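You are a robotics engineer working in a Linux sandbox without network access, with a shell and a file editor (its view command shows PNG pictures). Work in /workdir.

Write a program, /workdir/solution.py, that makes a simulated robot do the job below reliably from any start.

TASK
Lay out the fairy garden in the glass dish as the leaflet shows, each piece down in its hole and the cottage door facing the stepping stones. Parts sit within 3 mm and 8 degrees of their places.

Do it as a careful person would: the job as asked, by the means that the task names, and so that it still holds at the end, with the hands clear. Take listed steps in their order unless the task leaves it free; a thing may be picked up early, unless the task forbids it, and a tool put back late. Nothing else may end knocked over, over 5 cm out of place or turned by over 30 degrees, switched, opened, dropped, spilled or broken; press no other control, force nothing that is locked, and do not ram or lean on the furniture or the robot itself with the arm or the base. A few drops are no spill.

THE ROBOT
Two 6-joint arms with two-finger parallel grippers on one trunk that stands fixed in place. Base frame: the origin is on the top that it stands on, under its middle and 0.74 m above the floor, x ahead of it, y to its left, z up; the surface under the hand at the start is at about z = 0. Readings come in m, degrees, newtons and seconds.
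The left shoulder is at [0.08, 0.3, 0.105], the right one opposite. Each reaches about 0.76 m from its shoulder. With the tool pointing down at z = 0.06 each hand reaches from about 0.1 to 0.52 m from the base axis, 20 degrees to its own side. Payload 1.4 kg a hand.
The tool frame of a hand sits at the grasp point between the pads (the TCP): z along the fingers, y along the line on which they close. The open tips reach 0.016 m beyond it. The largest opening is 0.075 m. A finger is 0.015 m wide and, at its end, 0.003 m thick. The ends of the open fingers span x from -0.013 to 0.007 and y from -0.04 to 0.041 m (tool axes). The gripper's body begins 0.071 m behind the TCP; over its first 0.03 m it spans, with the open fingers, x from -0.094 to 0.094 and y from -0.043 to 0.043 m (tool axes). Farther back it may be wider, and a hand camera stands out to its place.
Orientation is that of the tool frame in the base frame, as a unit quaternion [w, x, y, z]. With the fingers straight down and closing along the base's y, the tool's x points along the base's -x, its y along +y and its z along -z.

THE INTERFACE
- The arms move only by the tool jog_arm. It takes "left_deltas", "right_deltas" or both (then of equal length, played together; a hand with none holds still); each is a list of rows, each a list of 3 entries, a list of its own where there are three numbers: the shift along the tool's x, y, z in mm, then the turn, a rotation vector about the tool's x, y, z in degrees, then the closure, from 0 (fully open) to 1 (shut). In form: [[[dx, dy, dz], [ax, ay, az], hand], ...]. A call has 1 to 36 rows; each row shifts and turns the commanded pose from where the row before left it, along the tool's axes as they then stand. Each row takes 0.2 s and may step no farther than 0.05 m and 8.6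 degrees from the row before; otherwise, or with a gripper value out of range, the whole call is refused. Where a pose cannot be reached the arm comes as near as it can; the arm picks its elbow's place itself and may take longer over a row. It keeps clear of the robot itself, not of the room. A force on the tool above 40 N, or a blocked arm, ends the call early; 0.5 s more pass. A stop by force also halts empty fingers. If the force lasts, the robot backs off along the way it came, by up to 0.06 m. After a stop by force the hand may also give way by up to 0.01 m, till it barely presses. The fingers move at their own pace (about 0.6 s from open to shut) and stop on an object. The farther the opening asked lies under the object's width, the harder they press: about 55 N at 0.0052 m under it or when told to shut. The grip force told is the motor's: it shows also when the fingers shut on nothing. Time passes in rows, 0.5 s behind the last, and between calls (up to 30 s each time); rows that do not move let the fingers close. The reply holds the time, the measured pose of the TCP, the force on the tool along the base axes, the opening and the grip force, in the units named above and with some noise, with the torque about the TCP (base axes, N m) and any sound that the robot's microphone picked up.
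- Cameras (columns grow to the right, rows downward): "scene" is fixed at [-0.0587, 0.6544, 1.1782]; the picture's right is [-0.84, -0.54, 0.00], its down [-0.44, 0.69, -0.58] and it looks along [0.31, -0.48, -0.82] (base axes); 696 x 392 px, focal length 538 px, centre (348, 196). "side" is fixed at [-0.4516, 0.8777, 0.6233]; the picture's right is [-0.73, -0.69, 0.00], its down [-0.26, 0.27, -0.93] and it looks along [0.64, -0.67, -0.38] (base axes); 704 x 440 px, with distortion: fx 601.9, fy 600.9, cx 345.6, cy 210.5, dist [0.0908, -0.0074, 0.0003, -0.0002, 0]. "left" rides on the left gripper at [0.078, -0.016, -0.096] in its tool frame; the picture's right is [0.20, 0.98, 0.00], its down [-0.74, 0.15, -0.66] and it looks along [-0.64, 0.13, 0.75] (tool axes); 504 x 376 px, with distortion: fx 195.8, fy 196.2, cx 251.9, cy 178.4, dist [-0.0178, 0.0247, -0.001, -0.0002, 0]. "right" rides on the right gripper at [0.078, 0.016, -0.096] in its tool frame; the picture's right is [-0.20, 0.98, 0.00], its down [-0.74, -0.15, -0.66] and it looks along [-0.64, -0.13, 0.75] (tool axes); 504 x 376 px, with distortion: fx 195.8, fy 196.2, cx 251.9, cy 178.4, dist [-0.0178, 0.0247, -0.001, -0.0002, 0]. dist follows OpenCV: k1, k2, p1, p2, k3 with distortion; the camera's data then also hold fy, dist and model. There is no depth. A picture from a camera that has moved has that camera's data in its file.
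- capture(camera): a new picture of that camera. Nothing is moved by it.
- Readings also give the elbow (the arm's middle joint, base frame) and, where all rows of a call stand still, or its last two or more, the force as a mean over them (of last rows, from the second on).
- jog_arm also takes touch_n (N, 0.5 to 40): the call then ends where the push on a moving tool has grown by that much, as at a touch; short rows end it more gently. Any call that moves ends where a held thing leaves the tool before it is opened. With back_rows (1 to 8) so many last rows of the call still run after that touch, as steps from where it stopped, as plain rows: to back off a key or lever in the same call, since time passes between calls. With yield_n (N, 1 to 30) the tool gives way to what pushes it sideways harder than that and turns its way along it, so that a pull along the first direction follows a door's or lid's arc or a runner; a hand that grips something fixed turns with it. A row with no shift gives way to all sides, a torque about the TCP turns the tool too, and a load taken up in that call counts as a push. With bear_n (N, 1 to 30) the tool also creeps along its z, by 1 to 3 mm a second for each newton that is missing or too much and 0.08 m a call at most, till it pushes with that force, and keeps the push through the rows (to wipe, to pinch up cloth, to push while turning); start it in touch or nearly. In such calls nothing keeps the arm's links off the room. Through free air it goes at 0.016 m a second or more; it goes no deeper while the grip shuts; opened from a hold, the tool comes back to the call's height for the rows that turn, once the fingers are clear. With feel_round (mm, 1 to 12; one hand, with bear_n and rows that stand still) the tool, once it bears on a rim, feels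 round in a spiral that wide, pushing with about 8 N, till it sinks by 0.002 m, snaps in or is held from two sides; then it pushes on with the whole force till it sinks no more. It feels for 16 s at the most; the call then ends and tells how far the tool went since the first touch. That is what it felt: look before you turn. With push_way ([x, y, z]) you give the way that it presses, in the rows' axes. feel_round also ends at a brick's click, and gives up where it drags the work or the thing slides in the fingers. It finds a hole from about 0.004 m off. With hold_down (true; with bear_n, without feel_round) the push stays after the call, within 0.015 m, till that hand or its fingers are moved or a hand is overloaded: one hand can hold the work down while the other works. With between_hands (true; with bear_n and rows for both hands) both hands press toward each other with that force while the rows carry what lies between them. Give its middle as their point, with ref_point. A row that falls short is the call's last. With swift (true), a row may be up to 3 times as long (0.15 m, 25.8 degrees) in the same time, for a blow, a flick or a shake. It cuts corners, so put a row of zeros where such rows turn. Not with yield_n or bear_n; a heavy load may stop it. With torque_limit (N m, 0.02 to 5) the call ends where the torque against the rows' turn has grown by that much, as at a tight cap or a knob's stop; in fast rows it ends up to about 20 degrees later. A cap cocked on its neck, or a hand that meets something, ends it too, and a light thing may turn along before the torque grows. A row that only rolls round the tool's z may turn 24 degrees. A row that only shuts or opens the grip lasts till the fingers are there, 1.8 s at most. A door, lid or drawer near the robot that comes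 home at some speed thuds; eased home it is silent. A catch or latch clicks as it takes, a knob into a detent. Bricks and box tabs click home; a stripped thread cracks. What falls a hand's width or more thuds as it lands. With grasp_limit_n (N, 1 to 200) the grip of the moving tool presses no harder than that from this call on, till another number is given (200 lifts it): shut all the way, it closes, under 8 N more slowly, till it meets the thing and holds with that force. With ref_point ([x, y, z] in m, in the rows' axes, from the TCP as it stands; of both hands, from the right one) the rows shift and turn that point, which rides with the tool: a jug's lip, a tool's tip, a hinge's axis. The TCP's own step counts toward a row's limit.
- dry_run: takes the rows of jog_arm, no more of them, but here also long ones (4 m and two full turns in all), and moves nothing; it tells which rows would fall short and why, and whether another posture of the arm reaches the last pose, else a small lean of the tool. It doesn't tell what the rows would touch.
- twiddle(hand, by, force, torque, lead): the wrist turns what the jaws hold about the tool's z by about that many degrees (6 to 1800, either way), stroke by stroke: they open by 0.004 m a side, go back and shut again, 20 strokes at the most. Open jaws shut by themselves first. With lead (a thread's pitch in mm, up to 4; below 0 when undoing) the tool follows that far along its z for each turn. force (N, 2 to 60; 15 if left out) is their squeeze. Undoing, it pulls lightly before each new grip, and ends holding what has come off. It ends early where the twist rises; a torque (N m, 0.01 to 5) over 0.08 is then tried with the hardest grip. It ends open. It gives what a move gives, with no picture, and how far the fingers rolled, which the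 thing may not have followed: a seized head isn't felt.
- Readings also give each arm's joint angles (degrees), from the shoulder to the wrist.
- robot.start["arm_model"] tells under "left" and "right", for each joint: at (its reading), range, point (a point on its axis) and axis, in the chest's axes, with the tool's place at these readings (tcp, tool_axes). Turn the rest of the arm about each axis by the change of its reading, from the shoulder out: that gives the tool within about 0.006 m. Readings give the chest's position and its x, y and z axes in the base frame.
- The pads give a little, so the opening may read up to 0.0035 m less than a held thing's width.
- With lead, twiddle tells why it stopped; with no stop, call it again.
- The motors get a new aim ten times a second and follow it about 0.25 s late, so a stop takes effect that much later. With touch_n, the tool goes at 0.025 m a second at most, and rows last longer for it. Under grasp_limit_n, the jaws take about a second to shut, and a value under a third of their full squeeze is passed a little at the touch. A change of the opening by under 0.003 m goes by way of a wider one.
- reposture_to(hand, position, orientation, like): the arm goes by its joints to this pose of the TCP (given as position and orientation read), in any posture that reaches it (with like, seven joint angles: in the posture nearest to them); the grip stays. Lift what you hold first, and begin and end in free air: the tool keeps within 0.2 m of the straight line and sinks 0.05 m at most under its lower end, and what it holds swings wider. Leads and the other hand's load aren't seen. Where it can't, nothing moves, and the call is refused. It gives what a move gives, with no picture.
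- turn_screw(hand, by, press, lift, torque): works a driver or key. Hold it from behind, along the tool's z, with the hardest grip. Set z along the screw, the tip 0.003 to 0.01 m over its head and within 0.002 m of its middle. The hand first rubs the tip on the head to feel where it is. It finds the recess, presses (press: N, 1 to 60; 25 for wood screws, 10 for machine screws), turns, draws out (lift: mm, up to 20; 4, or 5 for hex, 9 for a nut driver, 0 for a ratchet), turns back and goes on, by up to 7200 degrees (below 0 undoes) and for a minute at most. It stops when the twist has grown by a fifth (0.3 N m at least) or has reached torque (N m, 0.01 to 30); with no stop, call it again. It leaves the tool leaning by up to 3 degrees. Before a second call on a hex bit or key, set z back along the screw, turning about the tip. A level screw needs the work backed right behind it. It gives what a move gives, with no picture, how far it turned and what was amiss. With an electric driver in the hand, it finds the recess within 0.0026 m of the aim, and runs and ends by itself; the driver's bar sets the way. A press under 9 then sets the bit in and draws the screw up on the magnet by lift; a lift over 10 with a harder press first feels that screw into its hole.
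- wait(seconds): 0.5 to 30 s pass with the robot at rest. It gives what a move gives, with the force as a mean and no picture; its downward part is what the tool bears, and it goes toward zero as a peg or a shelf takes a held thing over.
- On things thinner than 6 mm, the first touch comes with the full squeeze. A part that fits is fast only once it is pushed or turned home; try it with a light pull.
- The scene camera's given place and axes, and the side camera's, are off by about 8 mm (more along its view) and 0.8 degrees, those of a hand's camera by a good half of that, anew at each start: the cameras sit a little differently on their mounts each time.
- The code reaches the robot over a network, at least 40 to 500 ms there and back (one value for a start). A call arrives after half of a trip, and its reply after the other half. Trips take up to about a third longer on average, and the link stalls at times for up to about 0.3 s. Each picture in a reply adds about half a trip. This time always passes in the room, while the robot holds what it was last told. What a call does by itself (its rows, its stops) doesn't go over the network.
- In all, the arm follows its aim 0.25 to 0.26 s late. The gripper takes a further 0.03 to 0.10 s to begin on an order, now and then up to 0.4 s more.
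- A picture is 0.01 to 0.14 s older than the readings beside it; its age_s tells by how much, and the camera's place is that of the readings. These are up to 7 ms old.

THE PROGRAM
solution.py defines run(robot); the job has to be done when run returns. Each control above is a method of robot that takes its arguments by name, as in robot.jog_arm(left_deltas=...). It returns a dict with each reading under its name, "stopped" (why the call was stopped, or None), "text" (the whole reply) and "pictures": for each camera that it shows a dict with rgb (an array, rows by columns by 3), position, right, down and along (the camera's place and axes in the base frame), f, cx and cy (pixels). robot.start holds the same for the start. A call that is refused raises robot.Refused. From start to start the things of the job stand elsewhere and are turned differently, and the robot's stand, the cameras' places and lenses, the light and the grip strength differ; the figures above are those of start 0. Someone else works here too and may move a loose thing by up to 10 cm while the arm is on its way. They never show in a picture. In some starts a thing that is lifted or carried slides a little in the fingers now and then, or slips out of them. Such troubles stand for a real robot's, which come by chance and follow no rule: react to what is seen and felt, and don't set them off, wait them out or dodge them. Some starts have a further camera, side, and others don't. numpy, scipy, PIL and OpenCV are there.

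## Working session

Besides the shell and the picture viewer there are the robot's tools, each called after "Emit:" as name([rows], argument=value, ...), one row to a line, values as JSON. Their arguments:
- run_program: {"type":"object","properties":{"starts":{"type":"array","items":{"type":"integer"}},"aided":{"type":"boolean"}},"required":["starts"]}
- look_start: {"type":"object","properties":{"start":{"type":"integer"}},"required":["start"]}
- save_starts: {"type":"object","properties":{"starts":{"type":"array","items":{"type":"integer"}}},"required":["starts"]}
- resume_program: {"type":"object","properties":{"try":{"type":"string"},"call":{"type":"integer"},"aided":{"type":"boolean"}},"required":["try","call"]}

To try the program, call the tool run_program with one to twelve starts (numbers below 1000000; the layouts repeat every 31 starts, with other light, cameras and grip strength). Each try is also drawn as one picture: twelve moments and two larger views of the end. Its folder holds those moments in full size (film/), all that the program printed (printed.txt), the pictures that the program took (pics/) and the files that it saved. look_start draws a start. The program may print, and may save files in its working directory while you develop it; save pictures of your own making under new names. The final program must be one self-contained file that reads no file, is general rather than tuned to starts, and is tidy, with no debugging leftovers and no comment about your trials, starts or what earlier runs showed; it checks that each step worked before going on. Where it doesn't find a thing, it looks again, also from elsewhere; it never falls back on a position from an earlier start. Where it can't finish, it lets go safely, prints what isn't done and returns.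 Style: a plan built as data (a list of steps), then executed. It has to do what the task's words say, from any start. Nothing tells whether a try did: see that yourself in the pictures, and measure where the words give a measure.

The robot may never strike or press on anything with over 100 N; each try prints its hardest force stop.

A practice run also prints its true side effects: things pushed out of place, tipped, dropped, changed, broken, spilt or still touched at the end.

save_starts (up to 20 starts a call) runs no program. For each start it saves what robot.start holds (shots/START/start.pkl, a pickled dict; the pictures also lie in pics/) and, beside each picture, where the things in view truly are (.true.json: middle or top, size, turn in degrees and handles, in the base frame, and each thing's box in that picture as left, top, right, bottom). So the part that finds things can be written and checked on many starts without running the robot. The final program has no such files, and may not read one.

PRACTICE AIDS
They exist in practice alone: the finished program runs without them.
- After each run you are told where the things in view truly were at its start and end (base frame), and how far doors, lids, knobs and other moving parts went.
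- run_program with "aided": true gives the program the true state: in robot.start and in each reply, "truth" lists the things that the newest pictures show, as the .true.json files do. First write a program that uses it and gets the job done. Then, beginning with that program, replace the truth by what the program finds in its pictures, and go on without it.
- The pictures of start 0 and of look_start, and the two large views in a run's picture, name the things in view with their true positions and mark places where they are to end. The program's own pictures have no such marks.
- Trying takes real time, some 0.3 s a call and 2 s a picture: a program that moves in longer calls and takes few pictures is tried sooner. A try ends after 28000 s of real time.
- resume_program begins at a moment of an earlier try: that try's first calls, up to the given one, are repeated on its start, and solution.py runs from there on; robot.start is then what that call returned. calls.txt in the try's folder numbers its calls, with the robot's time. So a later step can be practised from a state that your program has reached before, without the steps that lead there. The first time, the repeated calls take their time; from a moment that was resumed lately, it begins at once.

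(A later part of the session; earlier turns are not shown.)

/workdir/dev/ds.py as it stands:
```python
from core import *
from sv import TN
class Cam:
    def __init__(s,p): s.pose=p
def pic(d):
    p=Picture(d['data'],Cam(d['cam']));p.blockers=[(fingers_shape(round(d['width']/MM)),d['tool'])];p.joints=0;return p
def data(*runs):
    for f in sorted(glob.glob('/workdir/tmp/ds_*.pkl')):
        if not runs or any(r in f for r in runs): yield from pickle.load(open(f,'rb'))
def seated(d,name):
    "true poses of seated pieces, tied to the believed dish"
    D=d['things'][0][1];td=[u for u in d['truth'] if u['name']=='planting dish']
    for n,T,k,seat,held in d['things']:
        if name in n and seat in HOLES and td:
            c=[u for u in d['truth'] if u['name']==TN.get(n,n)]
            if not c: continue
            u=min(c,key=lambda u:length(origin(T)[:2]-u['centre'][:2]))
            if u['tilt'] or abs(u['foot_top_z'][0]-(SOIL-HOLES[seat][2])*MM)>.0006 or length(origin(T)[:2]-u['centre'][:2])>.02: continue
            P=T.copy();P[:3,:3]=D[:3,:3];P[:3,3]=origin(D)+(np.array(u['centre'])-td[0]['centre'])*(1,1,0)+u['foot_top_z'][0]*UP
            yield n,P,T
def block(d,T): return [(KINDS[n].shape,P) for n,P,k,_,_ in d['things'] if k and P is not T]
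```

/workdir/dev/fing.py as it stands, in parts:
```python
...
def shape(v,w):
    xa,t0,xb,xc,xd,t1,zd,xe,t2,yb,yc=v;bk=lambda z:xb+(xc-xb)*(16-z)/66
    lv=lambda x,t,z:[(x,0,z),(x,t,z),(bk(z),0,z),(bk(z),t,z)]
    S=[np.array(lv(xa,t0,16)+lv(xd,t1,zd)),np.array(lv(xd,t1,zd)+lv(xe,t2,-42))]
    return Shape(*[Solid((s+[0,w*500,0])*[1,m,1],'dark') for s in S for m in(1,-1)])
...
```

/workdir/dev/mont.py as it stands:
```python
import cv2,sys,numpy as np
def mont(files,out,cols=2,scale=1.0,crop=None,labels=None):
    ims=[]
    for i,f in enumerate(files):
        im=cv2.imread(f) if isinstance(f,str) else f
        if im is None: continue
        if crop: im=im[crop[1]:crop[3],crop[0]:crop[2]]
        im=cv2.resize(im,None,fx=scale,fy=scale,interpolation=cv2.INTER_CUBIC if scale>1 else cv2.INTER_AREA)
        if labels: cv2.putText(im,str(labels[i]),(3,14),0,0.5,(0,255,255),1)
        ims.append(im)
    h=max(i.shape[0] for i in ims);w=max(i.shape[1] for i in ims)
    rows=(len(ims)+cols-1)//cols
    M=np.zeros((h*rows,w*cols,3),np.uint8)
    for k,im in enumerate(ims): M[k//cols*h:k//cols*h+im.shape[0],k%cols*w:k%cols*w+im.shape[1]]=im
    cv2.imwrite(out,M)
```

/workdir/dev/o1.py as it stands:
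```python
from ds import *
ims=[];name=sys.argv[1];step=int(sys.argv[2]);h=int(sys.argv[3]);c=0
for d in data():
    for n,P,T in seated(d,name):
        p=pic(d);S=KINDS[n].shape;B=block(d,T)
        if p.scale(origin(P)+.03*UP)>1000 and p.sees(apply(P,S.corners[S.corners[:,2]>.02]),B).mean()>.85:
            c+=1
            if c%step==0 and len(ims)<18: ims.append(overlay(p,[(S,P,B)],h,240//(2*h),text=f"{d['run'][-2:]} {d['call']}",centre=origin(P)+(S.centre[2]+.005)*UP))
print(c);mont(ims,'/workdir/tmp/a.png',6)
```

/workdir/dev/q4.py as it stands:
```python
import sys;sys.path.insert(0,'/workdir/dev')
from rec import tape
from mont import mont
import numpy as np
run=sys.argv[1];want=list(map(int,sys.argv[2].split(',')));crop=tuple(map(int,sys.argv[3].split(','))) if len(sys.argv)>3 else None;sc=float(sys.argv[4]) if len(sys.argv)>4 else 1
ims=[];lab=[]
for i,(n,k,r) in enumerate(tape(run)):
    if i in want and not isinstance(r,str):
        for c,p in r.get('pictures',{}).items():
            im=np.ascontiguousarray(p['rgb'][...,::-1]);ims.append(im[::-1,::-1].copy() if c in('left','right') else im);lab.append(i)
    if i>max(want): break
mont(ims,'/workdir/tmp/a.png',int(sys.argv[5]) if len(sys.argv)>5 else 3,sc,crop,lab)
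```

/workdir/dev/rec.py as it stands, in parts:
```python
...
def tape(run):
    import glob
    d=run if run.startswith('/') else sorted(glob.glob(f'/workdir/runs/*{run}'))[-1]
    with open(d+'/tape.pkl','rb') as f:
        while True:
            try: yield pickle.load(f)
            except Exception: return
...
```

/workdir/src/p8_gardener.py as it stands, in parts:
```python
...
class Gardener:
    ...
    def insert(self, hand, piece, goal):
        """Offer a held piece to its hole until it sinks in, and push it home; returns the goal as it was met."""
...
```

View /workdir/tmp/a.png

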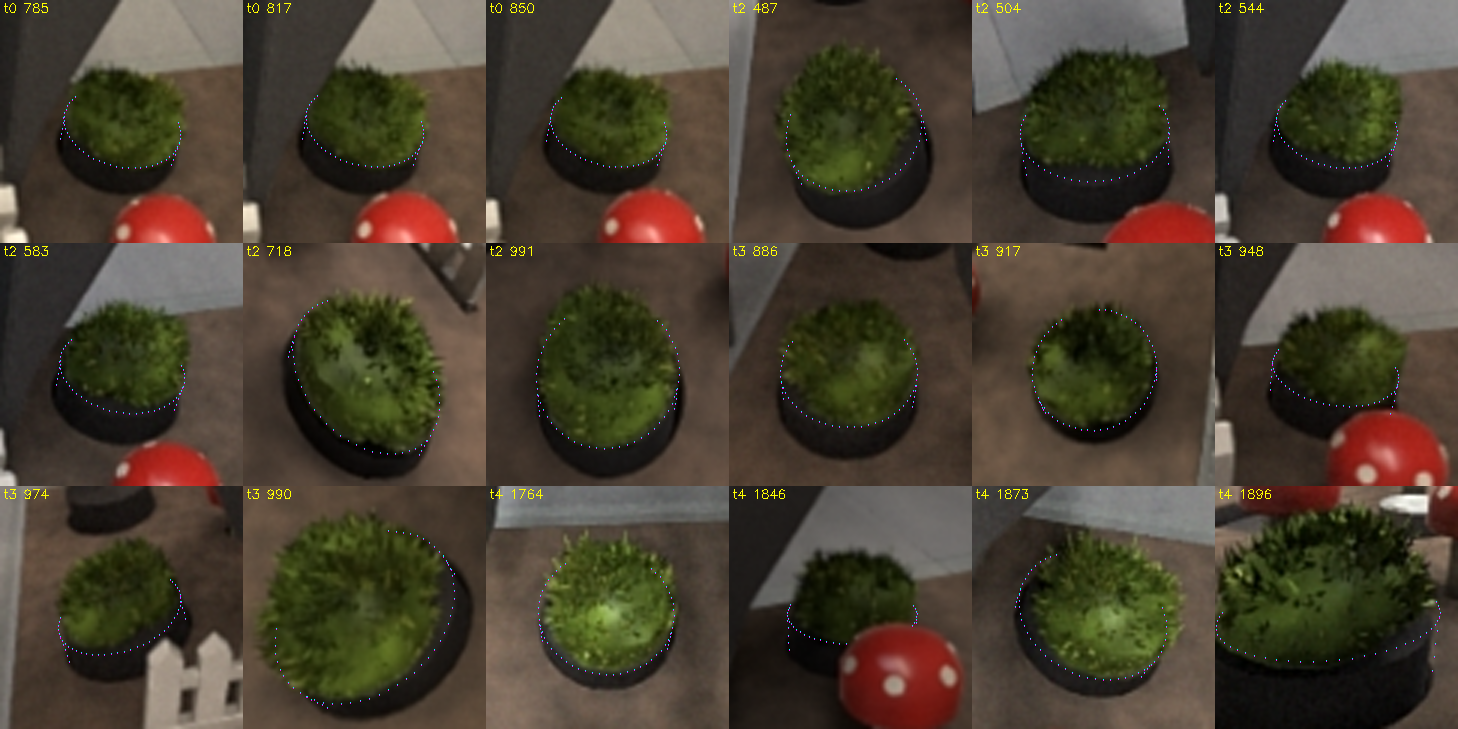

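```bash
cd /workdir/dev; sed -i 's/len(ims)<18/len(ims)<12/' o1.py; python o1.py fence 9 40; cp ../tmp/a.png ../tmp/b.png;  python q4.py 016_start2 639,646,670,678,707,710 130,90,380,340 1 6; python - <<'E'
import cv2,numpy as np
a,b=cv2.imread('/workdir/tmp/b.png'),cv2.imread('/workdir/tmp/a.png');w=min(a.shape[1],b.shape[1]);cv2.imwrite('/workdir/tmp/a.png',np.vstack([a[:,:w],b[:,:w]]))
E
```

```text
30
```

View /workdir/tmp/a.png

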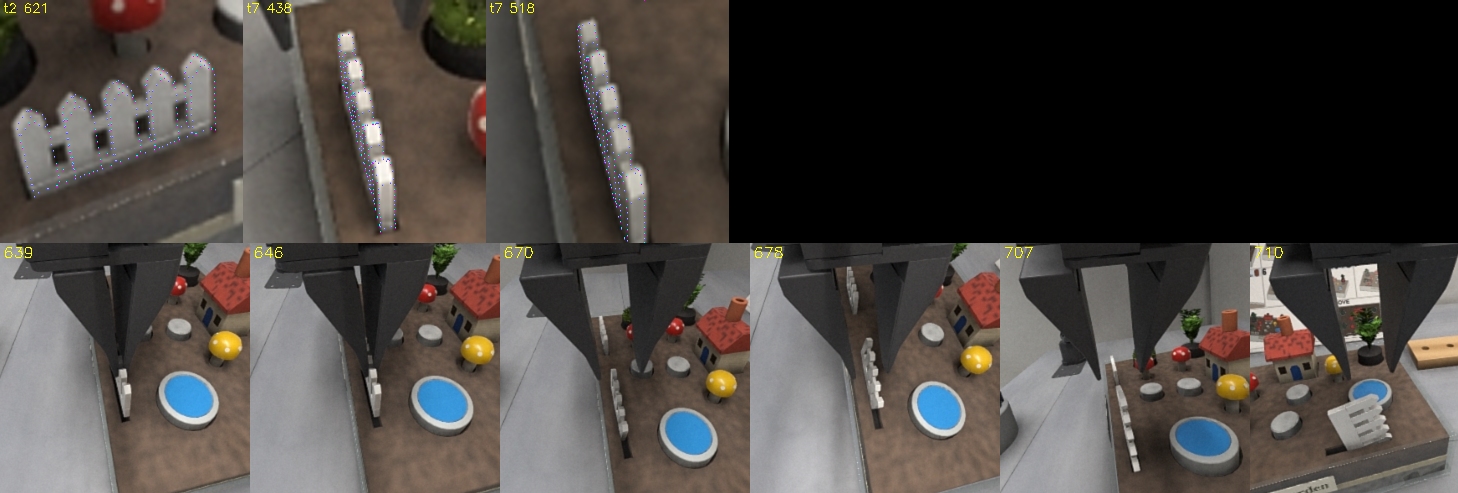

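```bash
cd /workdir; dev/lg 016_start4 47 52; dev/lg 016_start4 117 232 'facing|landed|watch|verify' 330 | head -50; dev/lg 016_start5 121 137 'facing' 420; dev/lg 016_start0 480 900 'facing|hover|watch|inspect' | awk 'NR%4==1' | head -20
```

```text
49 sight pond 0.83 [0 0 0 -0.1 0 -0.0] | err [1.0 0.3 0] tilt 0/0 foot 0
50 hover 0 [1.2 0 -1.0] [0 0.1 -0.1]
51 sight pond 00 [0 0 0 0 0 0] | err [-50.0 64.3 0] tilt 0/0 foot 0
Setback with the pond: the pond is not where it was.
Looking for the pond.
117 ROUTE stone left cost 2.5 tilt 0 gate stone [-26.5 45.5 64.8 71.5 0.9 58.3]
120 sight stone 0.60 [0 0 0 -0.1 0.3 -0.0] | err [0.3 -0.7 -0.5] tilt 0/0 foot 0
121 hover 0 [-0.2 -1.2 -0.3] [0.1 0 -0.0]
122 sight stone 0.21 [0 0 0 0 0 0] | err [0.3 -0.7 -0.5] tilt 0/0 foot 0
Setback with the stone: the stone is not where it was.
Looking for the stone.
140 find stone [(0.59, 3.24, 460, 134, 0, 0)]
140 searched stone True | err [0.4 -1.4 -0.5] tilt 0/0 foot 0
140 ROUTE stone left cost 2.5 tilt 0 gate stone [-26.4 45.7 64.6 71.5 0.9 58.3]
143 sight stone 0.58 [0 0 0 0 -0.1 -0.0] | err [0.3 -1.5 -0.5] tilt 0/0 foot 0
144 hover 0 [-0.4 -1.8 -1.0] [0.1 -0.1 -0.3]
145 sight stone 0.21 [0 0 0 0 0 0] | err [0.3 -1.5 -0.5] tilt 0/0 foot 0
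Setback with the stone: the stone is not where it was.
Looking for the stone.
163 find stone [(0.64, 3.47, 460, 135, 0, 0), (0.45, 1.52, 408, 332, 12, 97)]
163 searched stone True | err [-59.7 195.9 3.3] tilt 98/0 foot 0
Setback with the stone: no hand can take the stone where it lies.
163 ROUTE cottage left cost 2.0 tilt 15 cottage [-56.7 -2.9 132.8 67.1 -0.3 3.0]
166 sight cottage 0.84 [0 0 0.1 0 0.1 -0.0] | err [-0.4 -0.5 0.1] tilt 0/0 foot 0
167 hover 0 [-0.1 0.3 0.3] [-0.2 0 -0.0]
168 sight cottage 0.78 [0 0 0 0 -0.1 -0.0] | err [-0.4 -0.6 0.1] tilt 0/0 foot 0
Setback with the cottage: the cottage stands otherwise than it seemed.
168 ROUTE cottage right cost 6.3 tilt 30 cottage [80.1 38.2 73.8 39.6 -18.7 -35.7]
173 sight cottage 0.77 [0 0 0.1 -0.1 0 0] | err [-0.5 -0.6 0.1] tilt 0/0 foot 0
175 hover 1 [-3.0 0.5 -10.3] [0.2 1.9 1.4]
176 sight cottage 0.69 [0 0 0 0.1 0 -0.0] | err [-0.4 -0.5 0.1] tilt 0/0 foot 0
183 hover 6 [-7.0 -0.4 -22.3] [-0.1 3.5 2.4]
Setback with the cottage: the right hand does not get to its place.
183 ROUTE cottage right cost 6.3 tilt 30 cottage [80.1 38.3 73.7 39.6 -18.7 -35.7]
186 sight cottage 0.93 [0 0 0 -0.1 -0.1 -0.0] | err [-0.5 -0.6 0.1] tilt 0/0 foot 0
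193 hover 6 [-5.9 -2.1 -22.4] [-0.2 3.3 2.3]
Setback with the cottage: the right hand does not get to its place.
193 ROUTE cottage right cost 6.3 tilt 30 cottage [80.1 38.3 73.7 39.6 -18.7 -35.7]
194 tight way 2 0
196 sight cottage 0.93 [0 0 0 0 -0.1 -0.0] | err [-0.5 -0.6 0.1] tilt 0/0 foot 0
203 hover 6 [-7.2 -2.5 -23.9] [0.1 3.5 2.3]
Setback with the cottage: the right hand does not get to its place.
203 ROUTE cottage right cost 6.3 tilt 30 cottage [80.1 38.3 73.7 39.6 -18.7 -35.7]
204 tight way 2 0
206 sight cottage 0.84 [0 0 0 0 0 -0.0] | err [-0.6 -0.6 0.1] tilt 0/0 foot 0
213 hover 6 [-7.0 -2.8 -23.5] [0.1 3.5 2.6]
Setback with the cottage: the right hand does not get to its place.
213 ROUTE cottage right cost 6.3 tilt 30 cottage [80.1 38.3 73.7 39.6 -18.8 -35.7]
214 tight way 2 0
215 STOPPED None [-1.7 -0.8 9.2 -6.2 -5.2 -2.0] 53.10 [129.0 196.1 137.5] [-1.3 -4.8 -2.7]
Setback with the cottage: the right arm stopped: it fell short.
216 ROUTE cottage right cost 6.3 tilt 30 cottage [80.1 38.3 73.7 39.6 -18.7 -35.7]
217 tight way 2 0
219 sight cottage 0.78 [0 0 0 0.1 0 -0.0] | err [-0.5 -0.6 0.1] tilt 0/0 foot 0
220 hover 0 [-1.1 0.1 -4.3] [0.9 0.8 0.5]
121 find cottage [(0.67, 4.75, 69, 146, 0, 0), (0.48, 2.94, 61, 125, 21, 90), (0.42, 2.55, 86, 137, 20, 90)]
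121 searched cottage True | err [4.0 5.0 0] tilt 0/0 foot 0
121 ROUTE cottage right cost 2.4 tilt 15 cottage [90.4 37.9 70.5 62.1 -14.3 -67.3]
122 tight way 2 4
124 sight cottage 0.70 [0 0 -0.1 0 0.1 -0.0] | err [4.0 5.1 0] tilt 0/0 foot 0
126 hover 1 [-2.6 -0.1 -5.0] [-0.1 1.9 0.3]
127 sight cottage 0.55 [0 0 0 0 0 -0.0] | err [4.0 5.1 0] tilt 0/0 foot 0
134 hover 6 [-6.7 -0.2 -20.4] [-0.7 3.7 0.6]
Setback with the cottage: the right hand does not get to its place.
134 ROUTE cottage right cost 2.4 tilt 15 cottage [90.3 38.0 70.3 62.1 -14.4 -67.3]
135 DRY right hand would fall short: row 2 (row 2: the arm would meet the other arm; short by 029 m and 1.0 degrees; no clear posture reaches the last pose from here; it does with the tool turned by [14.0, -5.0, -3.0] degrees about the base axes)
136 DRY right hand would fall short: row 2, 3 (row 2: the arm would meet the other arm; short by 026 m and 2.0 degrees; no clear posture reaches the last pose from here; it does with the tool turned by [14.0, -5.0, -3.0] degrees about the base axes)
137 DRY right hand would fall short: row 2, 3, 4 (row 2: the arm would meet the other arm; short by 025 m and 1.0 degrees; no clear posture reaches the last pose from here; it does with the tool turned by [14.0, -5.0, -3.0] degrees about the base axes)
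482 shifted yellow toadstool 8.35 1.00 [11.0 -3.0 0 0.4 1.7 0.9]
488 held 22.70 [0 -0.1 0 -0.8 0 -0.8] | err [2.7 -0.4 3.4] tilt 9/1 foot 036
505 shifted yellow toadstool 14.36 1.00 [-11.9 0.6 0.1 0.2 -0.5 1.5]
510 sight red toadstool 0.57 [0 0 0 0.1 -0.1 0] | err [5.0 0.3 -0.7] tilt 0/0 foot 0
529 verify 0.64 True [-0.3 0.3 0 0.3 0.3 -0.3] | err [-0.2 0 -1.1] tilt 0/0 foot 036
535 sight red toadstool 0.59 [-0.2 0.9 0 0.6 0.6 -1.0] | err [4.4 -0.7 4.0] tilt 7/0 foot 036
553 landed 0 10.6 of 14.0 [-0.7 0.5 -0.2 -1.7 -2.2 -3.4] [1.6 4.6 9.4] | err [1.8 0.4 2.6] tilt 1/5 foot 035
560 ROUTE red toadstool right cost 0.8 tilt 8 left toadstool [56.8 30.3 76.0 64.7 2.5 -68.9]
569 held 22.80 [0 0.1 0 -0.9 0 -2.8] | err [5.8 0.2 3.3] tilt 8/3 foot 035
586 verify 0.60 False [6.3 4.5 -0.1 -0.4 0.7 6.5] | err [-2.4 -1.9 5.5] tilt 8/0 foot 036
593 down [0.1 0 0 -0.8 0.1 -0.4] | err [5.0 -0.3 2.9] tilt 7/0 foot 036
611 shifted red toadstool 4.78 1.00 [5.8 -5.5 0 0.9 0.4 5.8]
616 sight red toadstool 0.51 [0.9 -0.1 0 0.5 0.5 0.1] | err [5.7 -0.1 3.5] tilt 8/0 foot 036
634 verify 0.61 True [-0.2 0.3 0 0.4 0.2 -0.2] | err [0.6 0 -1.0] tilt 0/0 foot 036
642 sight red toadstool 0.56 [0 0 0 0 -0.1 0] | err [5.0 -1.0 -0.7] tilt 0/0 foot 0
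662 verify 0.66 True [0.2 0 0 0.2 0.1 1.0] | err [-0.6 -0.5 0.2] tilt 0/0 foot 036
672 sight fern 0.73 [0 0 0 0 0.1 0] | err [5.7 1.3 -1.0] tilt 0/0 foot 0
690 verify 0.59 True [0 0 0 0 -0.2 -0.2] | err [0.4 -0.2 -1.2] tilt 0/0 foot 034
700 sight fern 0.62 [0 0 0 0.3 -0.2 -0.0] | err [4.7 1.8 -1.0] tilt 0/0 foot 0
712 shifted fern 39.70 1.00 [0 -5.8 -0.3 4.0 -0.2 -0.3]
```

```bash
cd /workdir; python - <<'E'
import sys;sys.path.insert(0,'dev')
from rec import tape
for run,cs in (('016_start5',(122,123,128,134,135)),('016_start4',(176,177,183,215))):
  for i,(n,k,r) in enumerate(tape(run)):
    if i in cs:
        print(i,n,[l for l in r['text'].split('\n') if not l.startswith(('left_','chest','time','right_gr','right_mo'))])
    if i>max(cs):break
E
ls runs/016_start5/film
```

```text
122 dry_run ['every row is in reach']
123 jog_arm ['right_position: [0.0585, 0.1567, 0.1204]', 'right_orientation: [-0.063, 0.972, -0.182, -0.137]', 'right_contact_force: [-0.2, -3.2, -1.1]', 'right_joint angles: [90.1, 38.0, 0.0, 53.9, 77.8, 75.9, -67.4]', 'right_elbow: [0.0601, -0.1171, 0.3129]', "right joints allow a turn about the tool's z of: [0.0, -50.0]"]
128 jog_arm ['right_position: [0.0582, 0.1573, 0.0685]', 'right_orientation: [-0.065, 0.974, -0.185, -0.114]', 'right_contact_force: [-0.4, 3.8, 1.2]', 'right_joint angles: [91.1, 37.2, 0.0, 67.2, 65.5, 78.8, -66.4]', 'right_elbow: [0.0559, -0.1209, 0.315]', "right hand out of reach, approached as far as the arm can: row 4 (row 4: the arm would meet the robot's body; short by 0.006 m and 1.0 degrees)", "right joints allow a turn about the tool's z of: [30.0, -50.0]"]
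134 jog_arm ['right_position: [0.0622, 0.1575, 0.0758]', 'right_orientation: [-0.069, 0.974, -0.186, -0.109]', 'right_contact_force: [0.6, 3.3, 0.6]', 'right_joint angles: [90.9, 36.8, 0.0, 66.3, 66.5, 79.4, -66.5]', 'right_elbow: [0.057, -0.1221, 0.317]', "right joints allow a turn about the tool's z of: [30.0, -50.0]"]
135 dry_run ['right hand would fall short: row 2 (row 2: the arm would meet the other arm; short by 0.029 m and 1.0 degrees; no clear posture reaches the last pose from here; it does with the tool turned by [14.0, -5.0, -3.0] degrees about the base axes)']
176 capture ['taken']
177 jog_arm ['right_position: [0.1242, 0.2106, 0.0713]', 'right_orientation: [-0.177, 0.829, -0.486, -0.212]', 'right_contact_force: [1.1, 5.6, 1.7]', 'right_joint angles: [80.8, 36.9, 0.0, 70.5, 43.8, 75.2, -34.6]', 'right_elbow: [0.089, -0.1239, 0.3159]', "right hand out of reach, approached as far as the arm can: row 4 (row 4: the arm would meet the robot's body; short by 0.007 m and 1.0 degrees)", "right joints allow a turn about the tool's z of: [160.0, -80.0]"]
183 jog_arm ['right_position: [0.1272, 0.2131, 0.0777]', 'right_orientation: [-0.185, 0.827, -0.488, -0.21]', 'right_contact_force: [0.7, 4.8, 0.9]', 'right_joint angles: [80.6, 36.7, 0.0, 69.6, 44.2, 75.6, -34.4]', 'right_elbow: [0.0892, -0.1248, 0.3172]', "right joints allow a turn about the tool's z of: [10.0, 0.0]"]
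215 jog_arm ['right_position: [0.1196, 0.2165, 0.1478]', 'right_orientation: [-0.192, 0.827, -0.485, -0.21]', 'right_contact_force: [-1.3, -4.8, -2.7]', 'right_joint angles: [81.7, 38.7, 0.0, 50.5, 60.5, 76.4, -33.8]', 'right_elbow: [0.087, -0.1169, 0.3109]', "right joints allow a turn about the tool's z of: [150.0, -80.0]"]
00_0s.png
01_23s.png
02_46s.png
03_91s.png
04_116s.png
05_152s.png
06_202s.png
07_244s.png
08_300s.png
09_369s.png
10_453s.png
11_547s.png
```

```bash
cd /workdir; python - <<'E'
import cv2,numpy as np
a=cv2.imread('runs/016_start5/film/11_547s.png');b=cv2.imread('start0/pics/000_side.png');print(a.shape,b.shape)
a=cv2.resize(a,(int(a.shape[1]*440/a.shape[0]),440));cv2.imwrite('tmp/a.png',np.hstack([a,b]))
E
```

```text
(400, 640, 3) (440, 704, 3)
```

View /workdir/tmp/a.png

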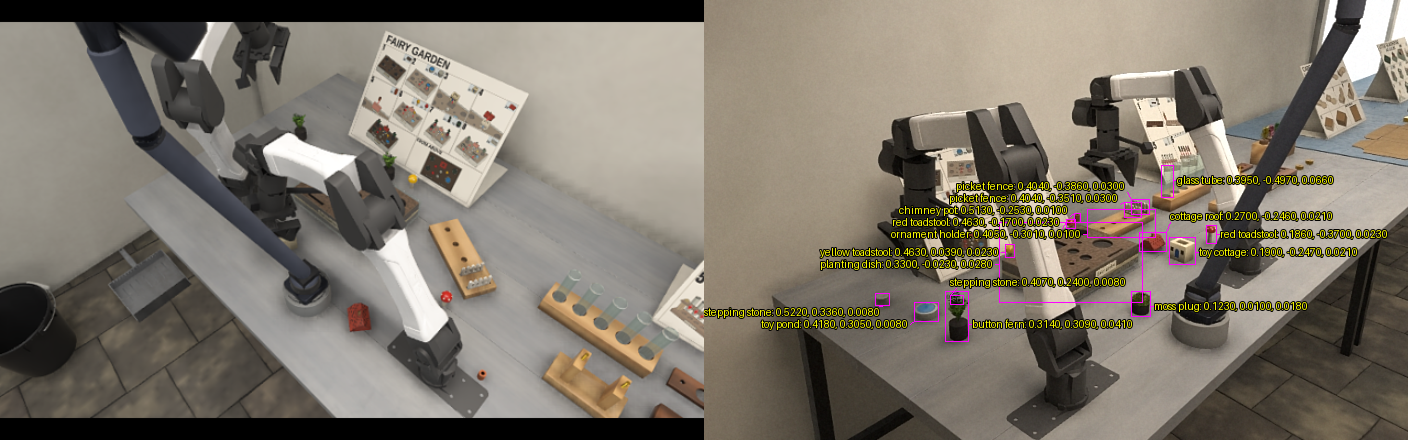

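```bash
cd /workdir; wc -l src/*.py; cat src/p1*.py src/p2*.py
```

```text
  163 src/p1_geometry.py
  161 src/p2_shapes.py
   91 src/p2b_kit.py
  235 src/p3_vision.py
  115 src/p4_belief.py
  352 src/p5_world.py
  329 src/p6_hand.py
  121 src/p7_routes.py
  309 src/p8_gardener.py
   41 src/p9_plan.py
 1917 total
"""Lay out the fairy garden in the glass dish, step by step as the leaflet shows.

The hand cameras find every thing by matching a solid model of it. One Kalman filter holds
the places of the things together with the errors of the arms and cameras, so each picture
also calibrates the robot. PLAN, at the end of the file, lists the steps.
"""
import itertools
from collections import namedtuple
from functools import cached_property, lru_cache

import cv2
import numpy as np
from scipy.linalg import block_diag
from scipy.spatial import ConvexHull
from scipy.spatial.transform import Rotation

MM = 0.001
DEG = np.pi / 180
X, Y, Z = range(3)
UP = np.array([0.0, 0.0, 1.0])


# ----------------------------------------------------------------------------- geometry
# Poses are 4x4 matrices; most helpers also take stacks of them. A small change of a pose
# is six numbers: a turn about its own origin, then a shift, both in its parent's axes.

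def shift(offset):
    offset = np.asarray(offset, float)
    pose = np.zeros(offset.shape[:-1] + (4, 4)) + np.eye(4)
    pose[..., :3, 3] = offset
    return pose


def turn(axis, angle):
    angle = np.asarray(angle, float)
    i, j = (axis + 1) % 3, (axis + 2) % 3
    pose = np.zeros(angle.shape + (4, 4)) + np.eye(4)
    pose[..., i, i] = pose[..., j, j] = np.cos(angle)
    pose[..., j, i] = np.sin(angle)
    pose[..., i, j] = -pose[..., j, i]
    return pose


def origin(pose):
    return pose[..., :3, 3]


def raised(pose, height):
    return shift(np.multiply.outer(height, UP)) @ pose


def inverse(pose):
    result = np.zeros_like(pose)
    result[..., :3, :3] = np.swapaxes(pose[..., :3, :3], -1, -2)
    result[..., :3, 3] = -np.einsum("...ji,...j->...i", pose[..., :3, :3], origin(pose))
    result[..., 3, 3] = 1
    return result


def apply(pose, points):
    """Points (n x 3) of a pose's frame, in its parent's frame."""
    return points @ np.swapaxes(pose[..., :3, :3], -1, -2) + origin(pose)[..., None, :]


def nudged(pose, step):
    step = np.asarray(step, float)
    result = shift(origin(pose) + step[..., 3:])
    result[..., :3, :3] = Rotation.from_rotvec(step[..., :3]).as_matrix() @ pose[..., :3, :3]
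    return result


def change(start, end):
    """The step that nudges one pose into another."""
    rotation = Rotation.from_matrix(end[..., :3, :3] @ np.swapaxes(start[..., :3, :3], -1, -2))
    return np.concatenate([rotation.as_rotvec(), origin(end) - origin(start)], -1)


def near(pose, other, distance, angle):
    step = change(pose, other)
    return length(step[3:]) < distance and length(step[:3]) < angle


def adjoint(pose):
    rotation = pose[:3, :3]
    x, y, z = origin(pose)
    result = np.zeros((6, 6))
    result[:3, :3] = result[3:, 3:] = rotation
    result[3:, :3] = np.array([[0, -z, y], [z, 0, -x], [-y, x, 0]]) @ rotation
    return result


def length(vector):
    return np.sqrt(np.square(vector).sum(-1))


def unit(vector):
    return vector / np.maximum(length(vector), 1e-12)[..., None]


def spread(tilt, yaw, across, height):
    """Standard deviations of a pose, from degrees and millimetres."""
    return np.array([tilt * DEG, tilt * DEG, yaw * DEG, across * MM, across * MM, height * MM])


def grid(*axes):
    """Every combination of the given values, one to a row."""
    return np.stack(np.meshgrid(*axes, indexing="ij"), -1).reshape(-1, len(axes)).astype(float)


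# --------------------------------------------------------------------------- kinematics

SHOULDER = {"left": np.array([0.06, 0.3, 0.105]), "right": np.array([0.06, -0.3, 0.105])}
JOINT_AXES = (Z, Y, Y, Y, X, Z)
JOINT_STEPS = shift([(0, 0, 0), (0.02, 0, 0), (0, 0, 0.264), (-0.06, 0, 0.245), (0, 0, 0.074), (0, 0, 0)])
WRIST_TO_TOOL = np.array([0.044, 0, 0.1663])
JOINT_LOW = np.array([-148, -88, 2, -88, -88, -118]) * DEG
JOINT_HIGH = np.array([148, 118, 175, 88, 88, 118]) * DEG
LINK_MASSES = np.array([0, 1.3, 1.0, 0.45, 0.4, 0.7])
LINK_CENTRES = shift([(0, 0, 0), (0, 0, 0.13), (-0.05, 0, 0.12), (-0.04, 0, 0.06), (0, 0, 0.01), (0.015, 0, 0.08)])


def link_poses(joints):
    """Poses of the six links and of the tool, from the shoulder."""
    poses, pose = [], np.eye(4)
    for k, axis in enumerate(JOINT_AXES):
        pose = pose @ JOINT_STEPS[k] @ turn(axis, joints[..., k])
        poses.append(pose)
    return poses + [pose @ shift(WRIST_TO_TOOL)]


def joint_angles(tool):
    """Joint angles for a tool pose given from the shoulder; NaN where it is too far."""
    wrist = origin(tool) - tool[..., :3, :3] @ WRIST_TO_TOOL
    swing = np.arctan2(wrist[..., Y], wrist[..., X])
    local = turn(Z, -swing) @ tool
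    lean = -np.arcsin(np.clip(local[..., Y, Z], -1, 1))
    pitch = np.arctan2(local[..., X, Z], local[..., Z, Z]) % (2 * np.pi)
    rest = turn(X, -lean) @ turn(Y, -pitch) @ local
    roll = np.arctan2(rest[..., Y, X], rest[..., X, X])
    out = length(wrist[..., :2]) - 0.02 - 0.074 * np.sin(pitch)
    up = wrist[..., Z] - 0.074 * np.cos(pitch)
    upper, fore = 0.264, np.hypot(0.245, 0.06)
    cosine = (out ** 2 + up ** 2 - upper ** 2 - fore ** 2) / (2 * upper * fore)
    bend = np.arccos(np.where(abs(cosine) <= 1, cosine, np.nan))
    lift = np.arctan2(out, up) - np.arctan2(fore * np.sin(bend), upper + fore * np.cos(bend))
    elbow = bend + np.arctan2(0.06, 0.245)
    return np.stack([swing, lift, elbow, pitch - lift - elbow, lean, roll], -1)


def gravity_torques(joints):
    links = link_poses(joints)
    torques, mass, moment = [], 0.0, 0.0
    for k in reversed(range(6)):
        mass += LINK_MASSES[k]
        moment = moment + LINK_MASSES[k] * origin(links[k] @ LINK_CENTRES[k])
        lever, axis = moment - mass * origin(links[k]), links[k][..., :3, JOINT_AXES[k]]
        torques.append(9.8 * (lever[..., X] * axis[..., Y] - lever[..., Y] * axis[..., X]))
    return np.stack(torques[::-1], -1)


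def joint_room(joints):
    """How far the tightest joint is from its limit; negative where out of reach."""
    return np.nan_to_num(np.minimum(joints - JOINT_LOW, JOINT_HIGH - joints).min(-1), nan=-1.0)
# ------------------------------------------------------------------------------- shapes
# Sizes are in millimetres. A model's origin is the middle of its foot.

# Paint: trapezoids of hue (degrees), saturation, brightness (the table's is 1) and, where
# given, brightness against the surroundings.
ANY = (-999, -998, 998, 999)
PAINTS = {
    "red": ((-18, -8, 11, 14.5), (0.25, 0.42, 2, 3), (0.1, 0.2, 8, 9)),
    "terracotta": ((10, 14, 22, 26), (0.28, 0.42, 2, 3), (0.2, 0.35, 8, 9)),
    "yellow": ((35, 39.5, 58, 66), (0.33, 0.48, 2, 3), (0.45, 0.65, 8, 9)),
    "green": ((54, 64, 125, 145), (0.15, 0.3, 2, 3), (0.04, 0.1, 8, 9)),
    "blue": ((180, 192, 235, 250), (0.12, 0.28, 2, 3), (0.12, 0.22, 8, 9)),
    "wood": ((24, 29, 39, 48), (0.24, 0.33, 0.6, 0.72), (0.45, 0.7, 8, 9)),
    "soil": ((12, 20, 33, 40), (0.13, 0.21, 0.42, 0.52), (0.2, 0.32, 0.98, 1.2)),
    "cream": ((28, 35, 62, 75), (0.06, 0.13, 0.33, 0.42), (0.35, 0.55, 8, 9)),
    "dark": (ANY, (-2, -1, 0.45, 0.6), (-2, -1, 0.45, 0.62)),
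    "pale": (ANY, (-2, -1, 0.28, 0.42), (0.3, 0.5, 8, 9)),
    "light": (ANY, (-2, -1, 0.2, 0.3), (0.6, 0.8, 8, 9), (1.02, 1.14, 8, 9)),
    "paper": (ANY, (-2, -1, 0.18, 0.26), (1.1, 1.25, 8, 9)),
}
PAINT_INDEX = {name: k for k, name in enumerate(PAINTS)}

# Samples along edges and over faces. An edge with a `side` of 1 is dark on its left.
Edges = namedtuple("Edges", "point along face other_face sharp side trust")
Spots = namedtuple("Spots", "point face area paint")


def ring(radius, z, x=0.0, y=0.0, count=32):
    angle = np.arange(count) * 2 * np.pi / count
    return np.c_[x + radius * np.cos(angle), y + radius * np.sin(angle), np.full(count, z)]


def rectangle(half_x, half_y, z, x=0.0, y=0.0):
    return np.array([(x + i * half_x, y + j * half_y, z) for i, j in ((1, 1), (-1, 1), (-1, -1), (1, -1))])


def turned(*profile):
    """A body of revolution through (radius, height) pairs."""
    return np.vstack([ring(radius, z, count=32 if len(profile) < 4 else 20) for radius, z in profile])


def box(half_x, half_y, bottom, top, x=0.0, y=0.0):
    return np.vstack([rectangle(half_x, half_y, z, x, y) for z in (bottom, top)])


def joined(parts):
    return type(parts[0])(*map(np.concatenate, zip(*parts)))


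def subset(samples, keep):
    return type(samples)(*(field[keep] for field in samples))


def sample_edge(start, end, face, other_face, step, side, trust):
    count = int(np.ceil(length(end - start) / step))
    points = start + np.outer((np.arange(count) + 0.5) / count, end - start)
    sharp = face is other_face or face @ other_face < 0.8
    fields = ((end - start) / count, face, other_face, sharp, side, trust)
    return Edges(points, *(np.repeat([field], count, 0) for field in fields))


def sample_faces(triangles, faces, step, paint):
    areas = length(np.cross(triangles[:, 1] - triangles[:, 0], triangles[:, 2] - triangles[:, 0])) / 2
    count = int(np.clip(areas.sum() / (2 * step) ** 2, 8, 120))
    random = np.random.default_rng(0)
    which = np.searchsorted(np.cumsum(areas), (np.arange(count) + 0.5) / count * areas.sum())
    points = np.einsum("nk,nkd->nd", random.dirichlet((2, 2, 2), count), triangles[which])
    return Spots(points, faces[which], np.full(count, areas.sum() / count), np.full(count, PAINT_INDEX[paint]))


class Solid:
    """A convex body. `trust` says how well its edges show in pictures."""

    def __init__(self, points, paint=None, trust=1.0):
        self.hull = ConvexHull(np.asarray(points, float) * MM)
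        self.corners = self.hull.points[self.hull.vertices]
        self.planes = np.unique(self.hull.equations.round(7), axis=0)
        self.centre = (self.corners.min(0) + self.corners.max(0)) / 2
        self.radius = length(self.corners - self.centre).max()
        self.paint, self.trust = paint, trust

    def edges(self, step):
        faces = self.hull.equations[:, :3]
        for i, (corners, neighbours) in enumerate(zip(self.hull.simplices, self.hull.neighbors)):
            for k, j in enumerate(neighbours):
                if j > i and faces[i] @ faces[j] < 0.9999:
                    start, end = self.hull.points[np.delete(corners, k)]
                    yield sample_edge(start, end, faces[i], faces[j], step, 0, self.trust)

    def spots(self, step):
        return sample_faces(self.hull.points[self.hull.simplices], self.hull.equations[:, :3], step, self.paint)

    def hides(self, eye, points):
        """Which of the points lie behind or inside the body, as seen from the eye."""
        normals, offsets = self.planes[:, :3], self.planes[:, 3] + 0.15 * MM
        at_eye = normals @ eye + offsets
        rate = (points - eye) @ normals.T
        crossing = -at_eye / np.where(abs(rate) < 1e-12, 1e-12, rate)
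        enters = np.where(rate < 0, crossing, 0).max(1)
        leaves = np.where(rate >= 0, crossing, 1).min(1)
        return enters < np.minimum(leaves, 1)


class Patch:
    """A flat mark or a hole's mouth; its corners run anticlockwise as seen from outside."""

    def __init__(self, points, paint=None, trust=1.0, darker=True):
        self.corners = np.asarray(points, float) * MM
        self.face = unit(np.cross(self.corners[1] - self.corners[0], self.corners[2] - self.corners[1]))
        self.paint, self.trust, self.darker = paint, trust, darker

    def edges(self, step):
        for start, end in zip(self.corners, np.roll(self.corners, -1, 0)):
            yield sample_edge(start, end, self.face, self.face, step, int(self.darker), self.trust)

    def spots(self, step):
        fan = np.stack([self.corners, np.roll(self.corners, -1, 0), 0 * self.corners + self.corners.mean(0)], 1)
        return sample_faces(fan, np.tile(self.face, (len(fan), 1)), step, self.paint)


class Stroke:
    """An open line that shows from one side."""

    paint, trust = None, 1.0

    def __init__(self, points, face):
        self.corners, self.face = np.asarray(points, float) * MM, np.asarray(face, float)

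    def edges(self, step):
        for start, end in itertools.pairwise(self.corners):
            yield sample_edge(start, end, self.face, self.face, step, 0, self.trust)


class Shape:
    """What a thing looks like and what room it takes."""

    def __init__(self, *parts, step=2.5):
        self.solids = [part for part in parts if isinstance(part, Solid)]
        self.edges = joined([edge for part in parts if part.trust for edge in part.edges(step * MM)])
        self.spots = joined([part.spots(step * MM) for part in parts if part.paint])
        corners = np.vstack([solid.corners for solid in self.solids])
        self.corners = corners[ConvexHull(corners).vertices]
        self.centre = (corners.min(0) + corners.max(0)) / 2
        self.radius = length(corners - self.centre).max()


# Cross sections of a finger: z, front x, back x, and inner and outer y from the pad.
FINGER = np.array([(16, 5.5, -7.5, -0.2, 2.7), (-10.5, 5.4, -31.1, 1.2, 7.5),
                   (-42, 5.5, -59.1, 2.8, 20.5), (-66, 5.5, -80, 4, 25)])


@lru_cache
def fingers_shape(opening):
    """The gripper as its own camera sees it."""
    parts = [Solid(box(45, 50, -120, -64, x=-40), trust=0)]
    for side in (1, -1):
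        cuts = np.array([[(x, side * (y + opening / 2), z) for x in (front, back) for y in (inner, outer)]
                         for z, front, back, inner, outer in FINGER])
        parts += [Solid(np.vstack(pair), "dark", trust=0) for pair in itertools.pairwise(cuts)]
        parts.append(Stroke([cuts[2, 2], cuts[0, 2], cuts[0, 0], *cuts[:3, 1]], (1, 0, 0)))
    return Shape(*parts)
# ------------------------------------------------------------------------------ the kit

SOIL = 50
# The dish's holes: x, y, depth, and the radius or the two half sides. The cottage is at +y.
HOLES = {
    "pond": (78, -25, 6, 23.35),
    "door stone": (4, 0, 6, 13.35),
    "gate stone": (-3, -40, 6, 13.35),
    "cottage": (0, 50, 8, 23.1, 19.1),
    "right toadstool": (48, 18, 14, 6.1),
    "left toadstool": (-48, 14, 14, 6.1),
    "front toadstool": (-46, -36, 14, 6.1),
    "left fern": (-95, 52, 16, 18.3),
    "right fern": (95, 52, 16, 18.3),
    "moss": (-96, -26, 10, 19.35),
    "left fence": (-62, -75, 10, 27, 3.05),
    "right fence": (58, -75, 10, 27, 3.05),
}
# Seats on other pieces: that piece, the height of the seat on it, and its depth.
MOUNTS = {"cottage top": ("cottage", 33.1, 9), "roof peg": ("roof", 30, 11)}
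HOLDER_SLOTS = shift([(50 * MM, 0, 11 * MM), (85 * MM, 0, 11 * MM)]) @ turn(Z, 90 * DEG)
GLASS_RIM = [Solid(wall) for side in (1, -1)
             for wall in (box(1.5, 92, 0, 56, x=133.5 * side), box(135, 1.5, 0, 56, y=90.5 * side))]


@lru_cache
def dish_shape(filled=frozenset()):
    mouths = [ring(*size, SOIL, x, y, 24) if len(size) == 1 else rectangle(*size, SOIL, x, y)
              for name, (x, y, _, *size) in HOLES.items() if name not in filled]
    return Shape(Solid(box(135, 92, 0, SOIL), trust=0), Patch(rectangle(131, 88, SOIL), "soil", 0.05, darker=False),
                 *(Patch(mouth, "dark") for mouth in mouths), step=5)


def cottage_shape():
    def on_front(outline, paint):
        return Patch([(x, -18.2, z) for x, z in outline], paint, trust=0.5)
    door = on_front([(-5.6, 8), (5.6, 8), (5.6, 26), (2.5, 30), (-2.5, 30), (-5.6, 26)], "blue")
    windows = [on_front(rectangle(4.2, 5.2, 0, x, 25.3)[:, :2], "dark") for x in (-14.3, 14.3)]
    return Shape(Solid(box(22.1, 18.05, 0, 42.1), "cream"), Patch(rectangle(12.85, 8.8, 42.1)), door, *windows)


def roof_shape():
    tiles = Solid(np.vstack([rectangle(26.2, 22.5, 9), rectangle(26.1, 7.2, 30)]), "red")
    return Shape(tiles, Solid(box(12, 8, 0, 9), trust=0), Solid(turned((2.85, 30), (2.85, 41))))


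def toadstool_shape(paint):
    cap = turned((5, 27), (9, 28.5), (11, 30.5), (12.2, 33), (12, 36), (11, 39), (8.6, 42), (4, 44.5))
    return Shape(Solid(cap, paint), Solid(turned((4.9, 0), (4.9, 28)), "pale"))


def fence_shape():
    pickets = [np.vstack([box(3.5, 2, 11, 32.7, x), [(x, 2, 37.2), (x, -2, 37.2)]]) for x in np.arange(-2, 3) * 11.25]
    return Shape(Solid(box(26, 2, 0, 11), trust=0.7), *(Solid(picket, "pale") for picket in pickets))


def plant_shape(radius, height, *leaves):
    return Shape(Solid(turned((radius, 0), (radius + 0.2, height)), "dark"), Solid(turned(*leaves), "green", trust=0))


def leaflet_shape():
    sheet = [(0, 210, 0), (0, -210, 0), (134, -210, 264), (134, 210, 264)]
    stand = Solid(sheet + [(193, 210, 0), (193, -210, 0)], trust=0)
    return Shape(stand, Patch(sheet, "paper", darker=False), step=12)


# mark: the paint that gives a thing away, and the height and radius of that patch of paint.
# yaws: the turns about its upright that leave it the same; none for a round thing.
# tips: the ways it can have fallen over, as turns about x and y.
# grips: the ways to pinch it, each the height, the turn of the jaws' line from y, and the width.
Kind = namedtuple("Kind", "shape mark yaws tips grips", defaults=((), ()))
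SIDES = ((90, 0), (-90, 0), (0, 90), (0, -90))
KINDS = {
    "dish": Kind(dish_shape(), ("soil", SOIL, (131, 88)), (0,)),
    "holder": Kind(Shape(Solid(box(100, 37.5, 0, 20), "wood", trust=0.4),
                         *(Patch(ring(7, 20, x, count=16), trust=2) for x in (-75, -30, 15)), step=5),
                   ("wood", 18, (100, 38)), (0,)),
    "leaflet": Kind(leaflet_shape(), ("paper", 0, (210,)), (0,)),
    "pond": Kind(Shape(Solid(turned((21.9, 0), (22, 16.1))), Patch(ring(17.8, 16.1), "blue", darker=False)),
                 ("blue", 16, 18), (), ((0, 90),), ((14, 0, 44),)),
    "roof": Kind(roof_shape(), ("red", 20, 24), (0, 180), ((32, 0), (126, 0), (0, 90)), ((18, 90, 52),)),
    "fern": Kind(plant_shape(17, 30, (5, 30), (17, 58), (14, 80)), ("green", 52, 17), (), ((0, 90),), ((25, 0, 36),)),
    "moss": Kind(plant_shape(18.1, 22, (18.2, 22), (14, 31), (5, 36)), ("green", 28, 18), (), ((0, 90),), ((19, 0, 36),)),
    "red toadstool": Kind(toadstool_shape("red"), ("red", 37, 12), (), ((0, 30), (0, 55), (0, 77)), ((33, 0, 24),)),
    "yellow toadstool": Kind(toadstool_shape("yellow"), ("yellow", 37, 12), (), ((0, 30), (0, 55), (0, 77)), ((33, 0, 24),)),
    "cottage": Kind(cottage_shape(), ("cream", 38, 22), (0,), SIDES, ((30, 0, 36), (30, 90, 44))),
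    "chimney": Kind(Shape(Solid(turned((7.1, 0), (7.1, 19.7)), "terracotta"), Patch(ring(3.4, 19.7, count=16))),
                    ("terracotta", 13, 8), (), ((0, 90),), ((14, 0, 14),)),
    "stone": Kind(Shape(Solid(turned((11.9, 0), (11.95, 15)), "pale")), ("light", 15, 12), (), ((0, 90),), ((13.5, 0, 24),)),
    "fence": Kind(fence_shape(), ("light", 24, 20), (0, 180), ((90, 0),), ((28, 0, 4), (26, 90, 52))),
}
```

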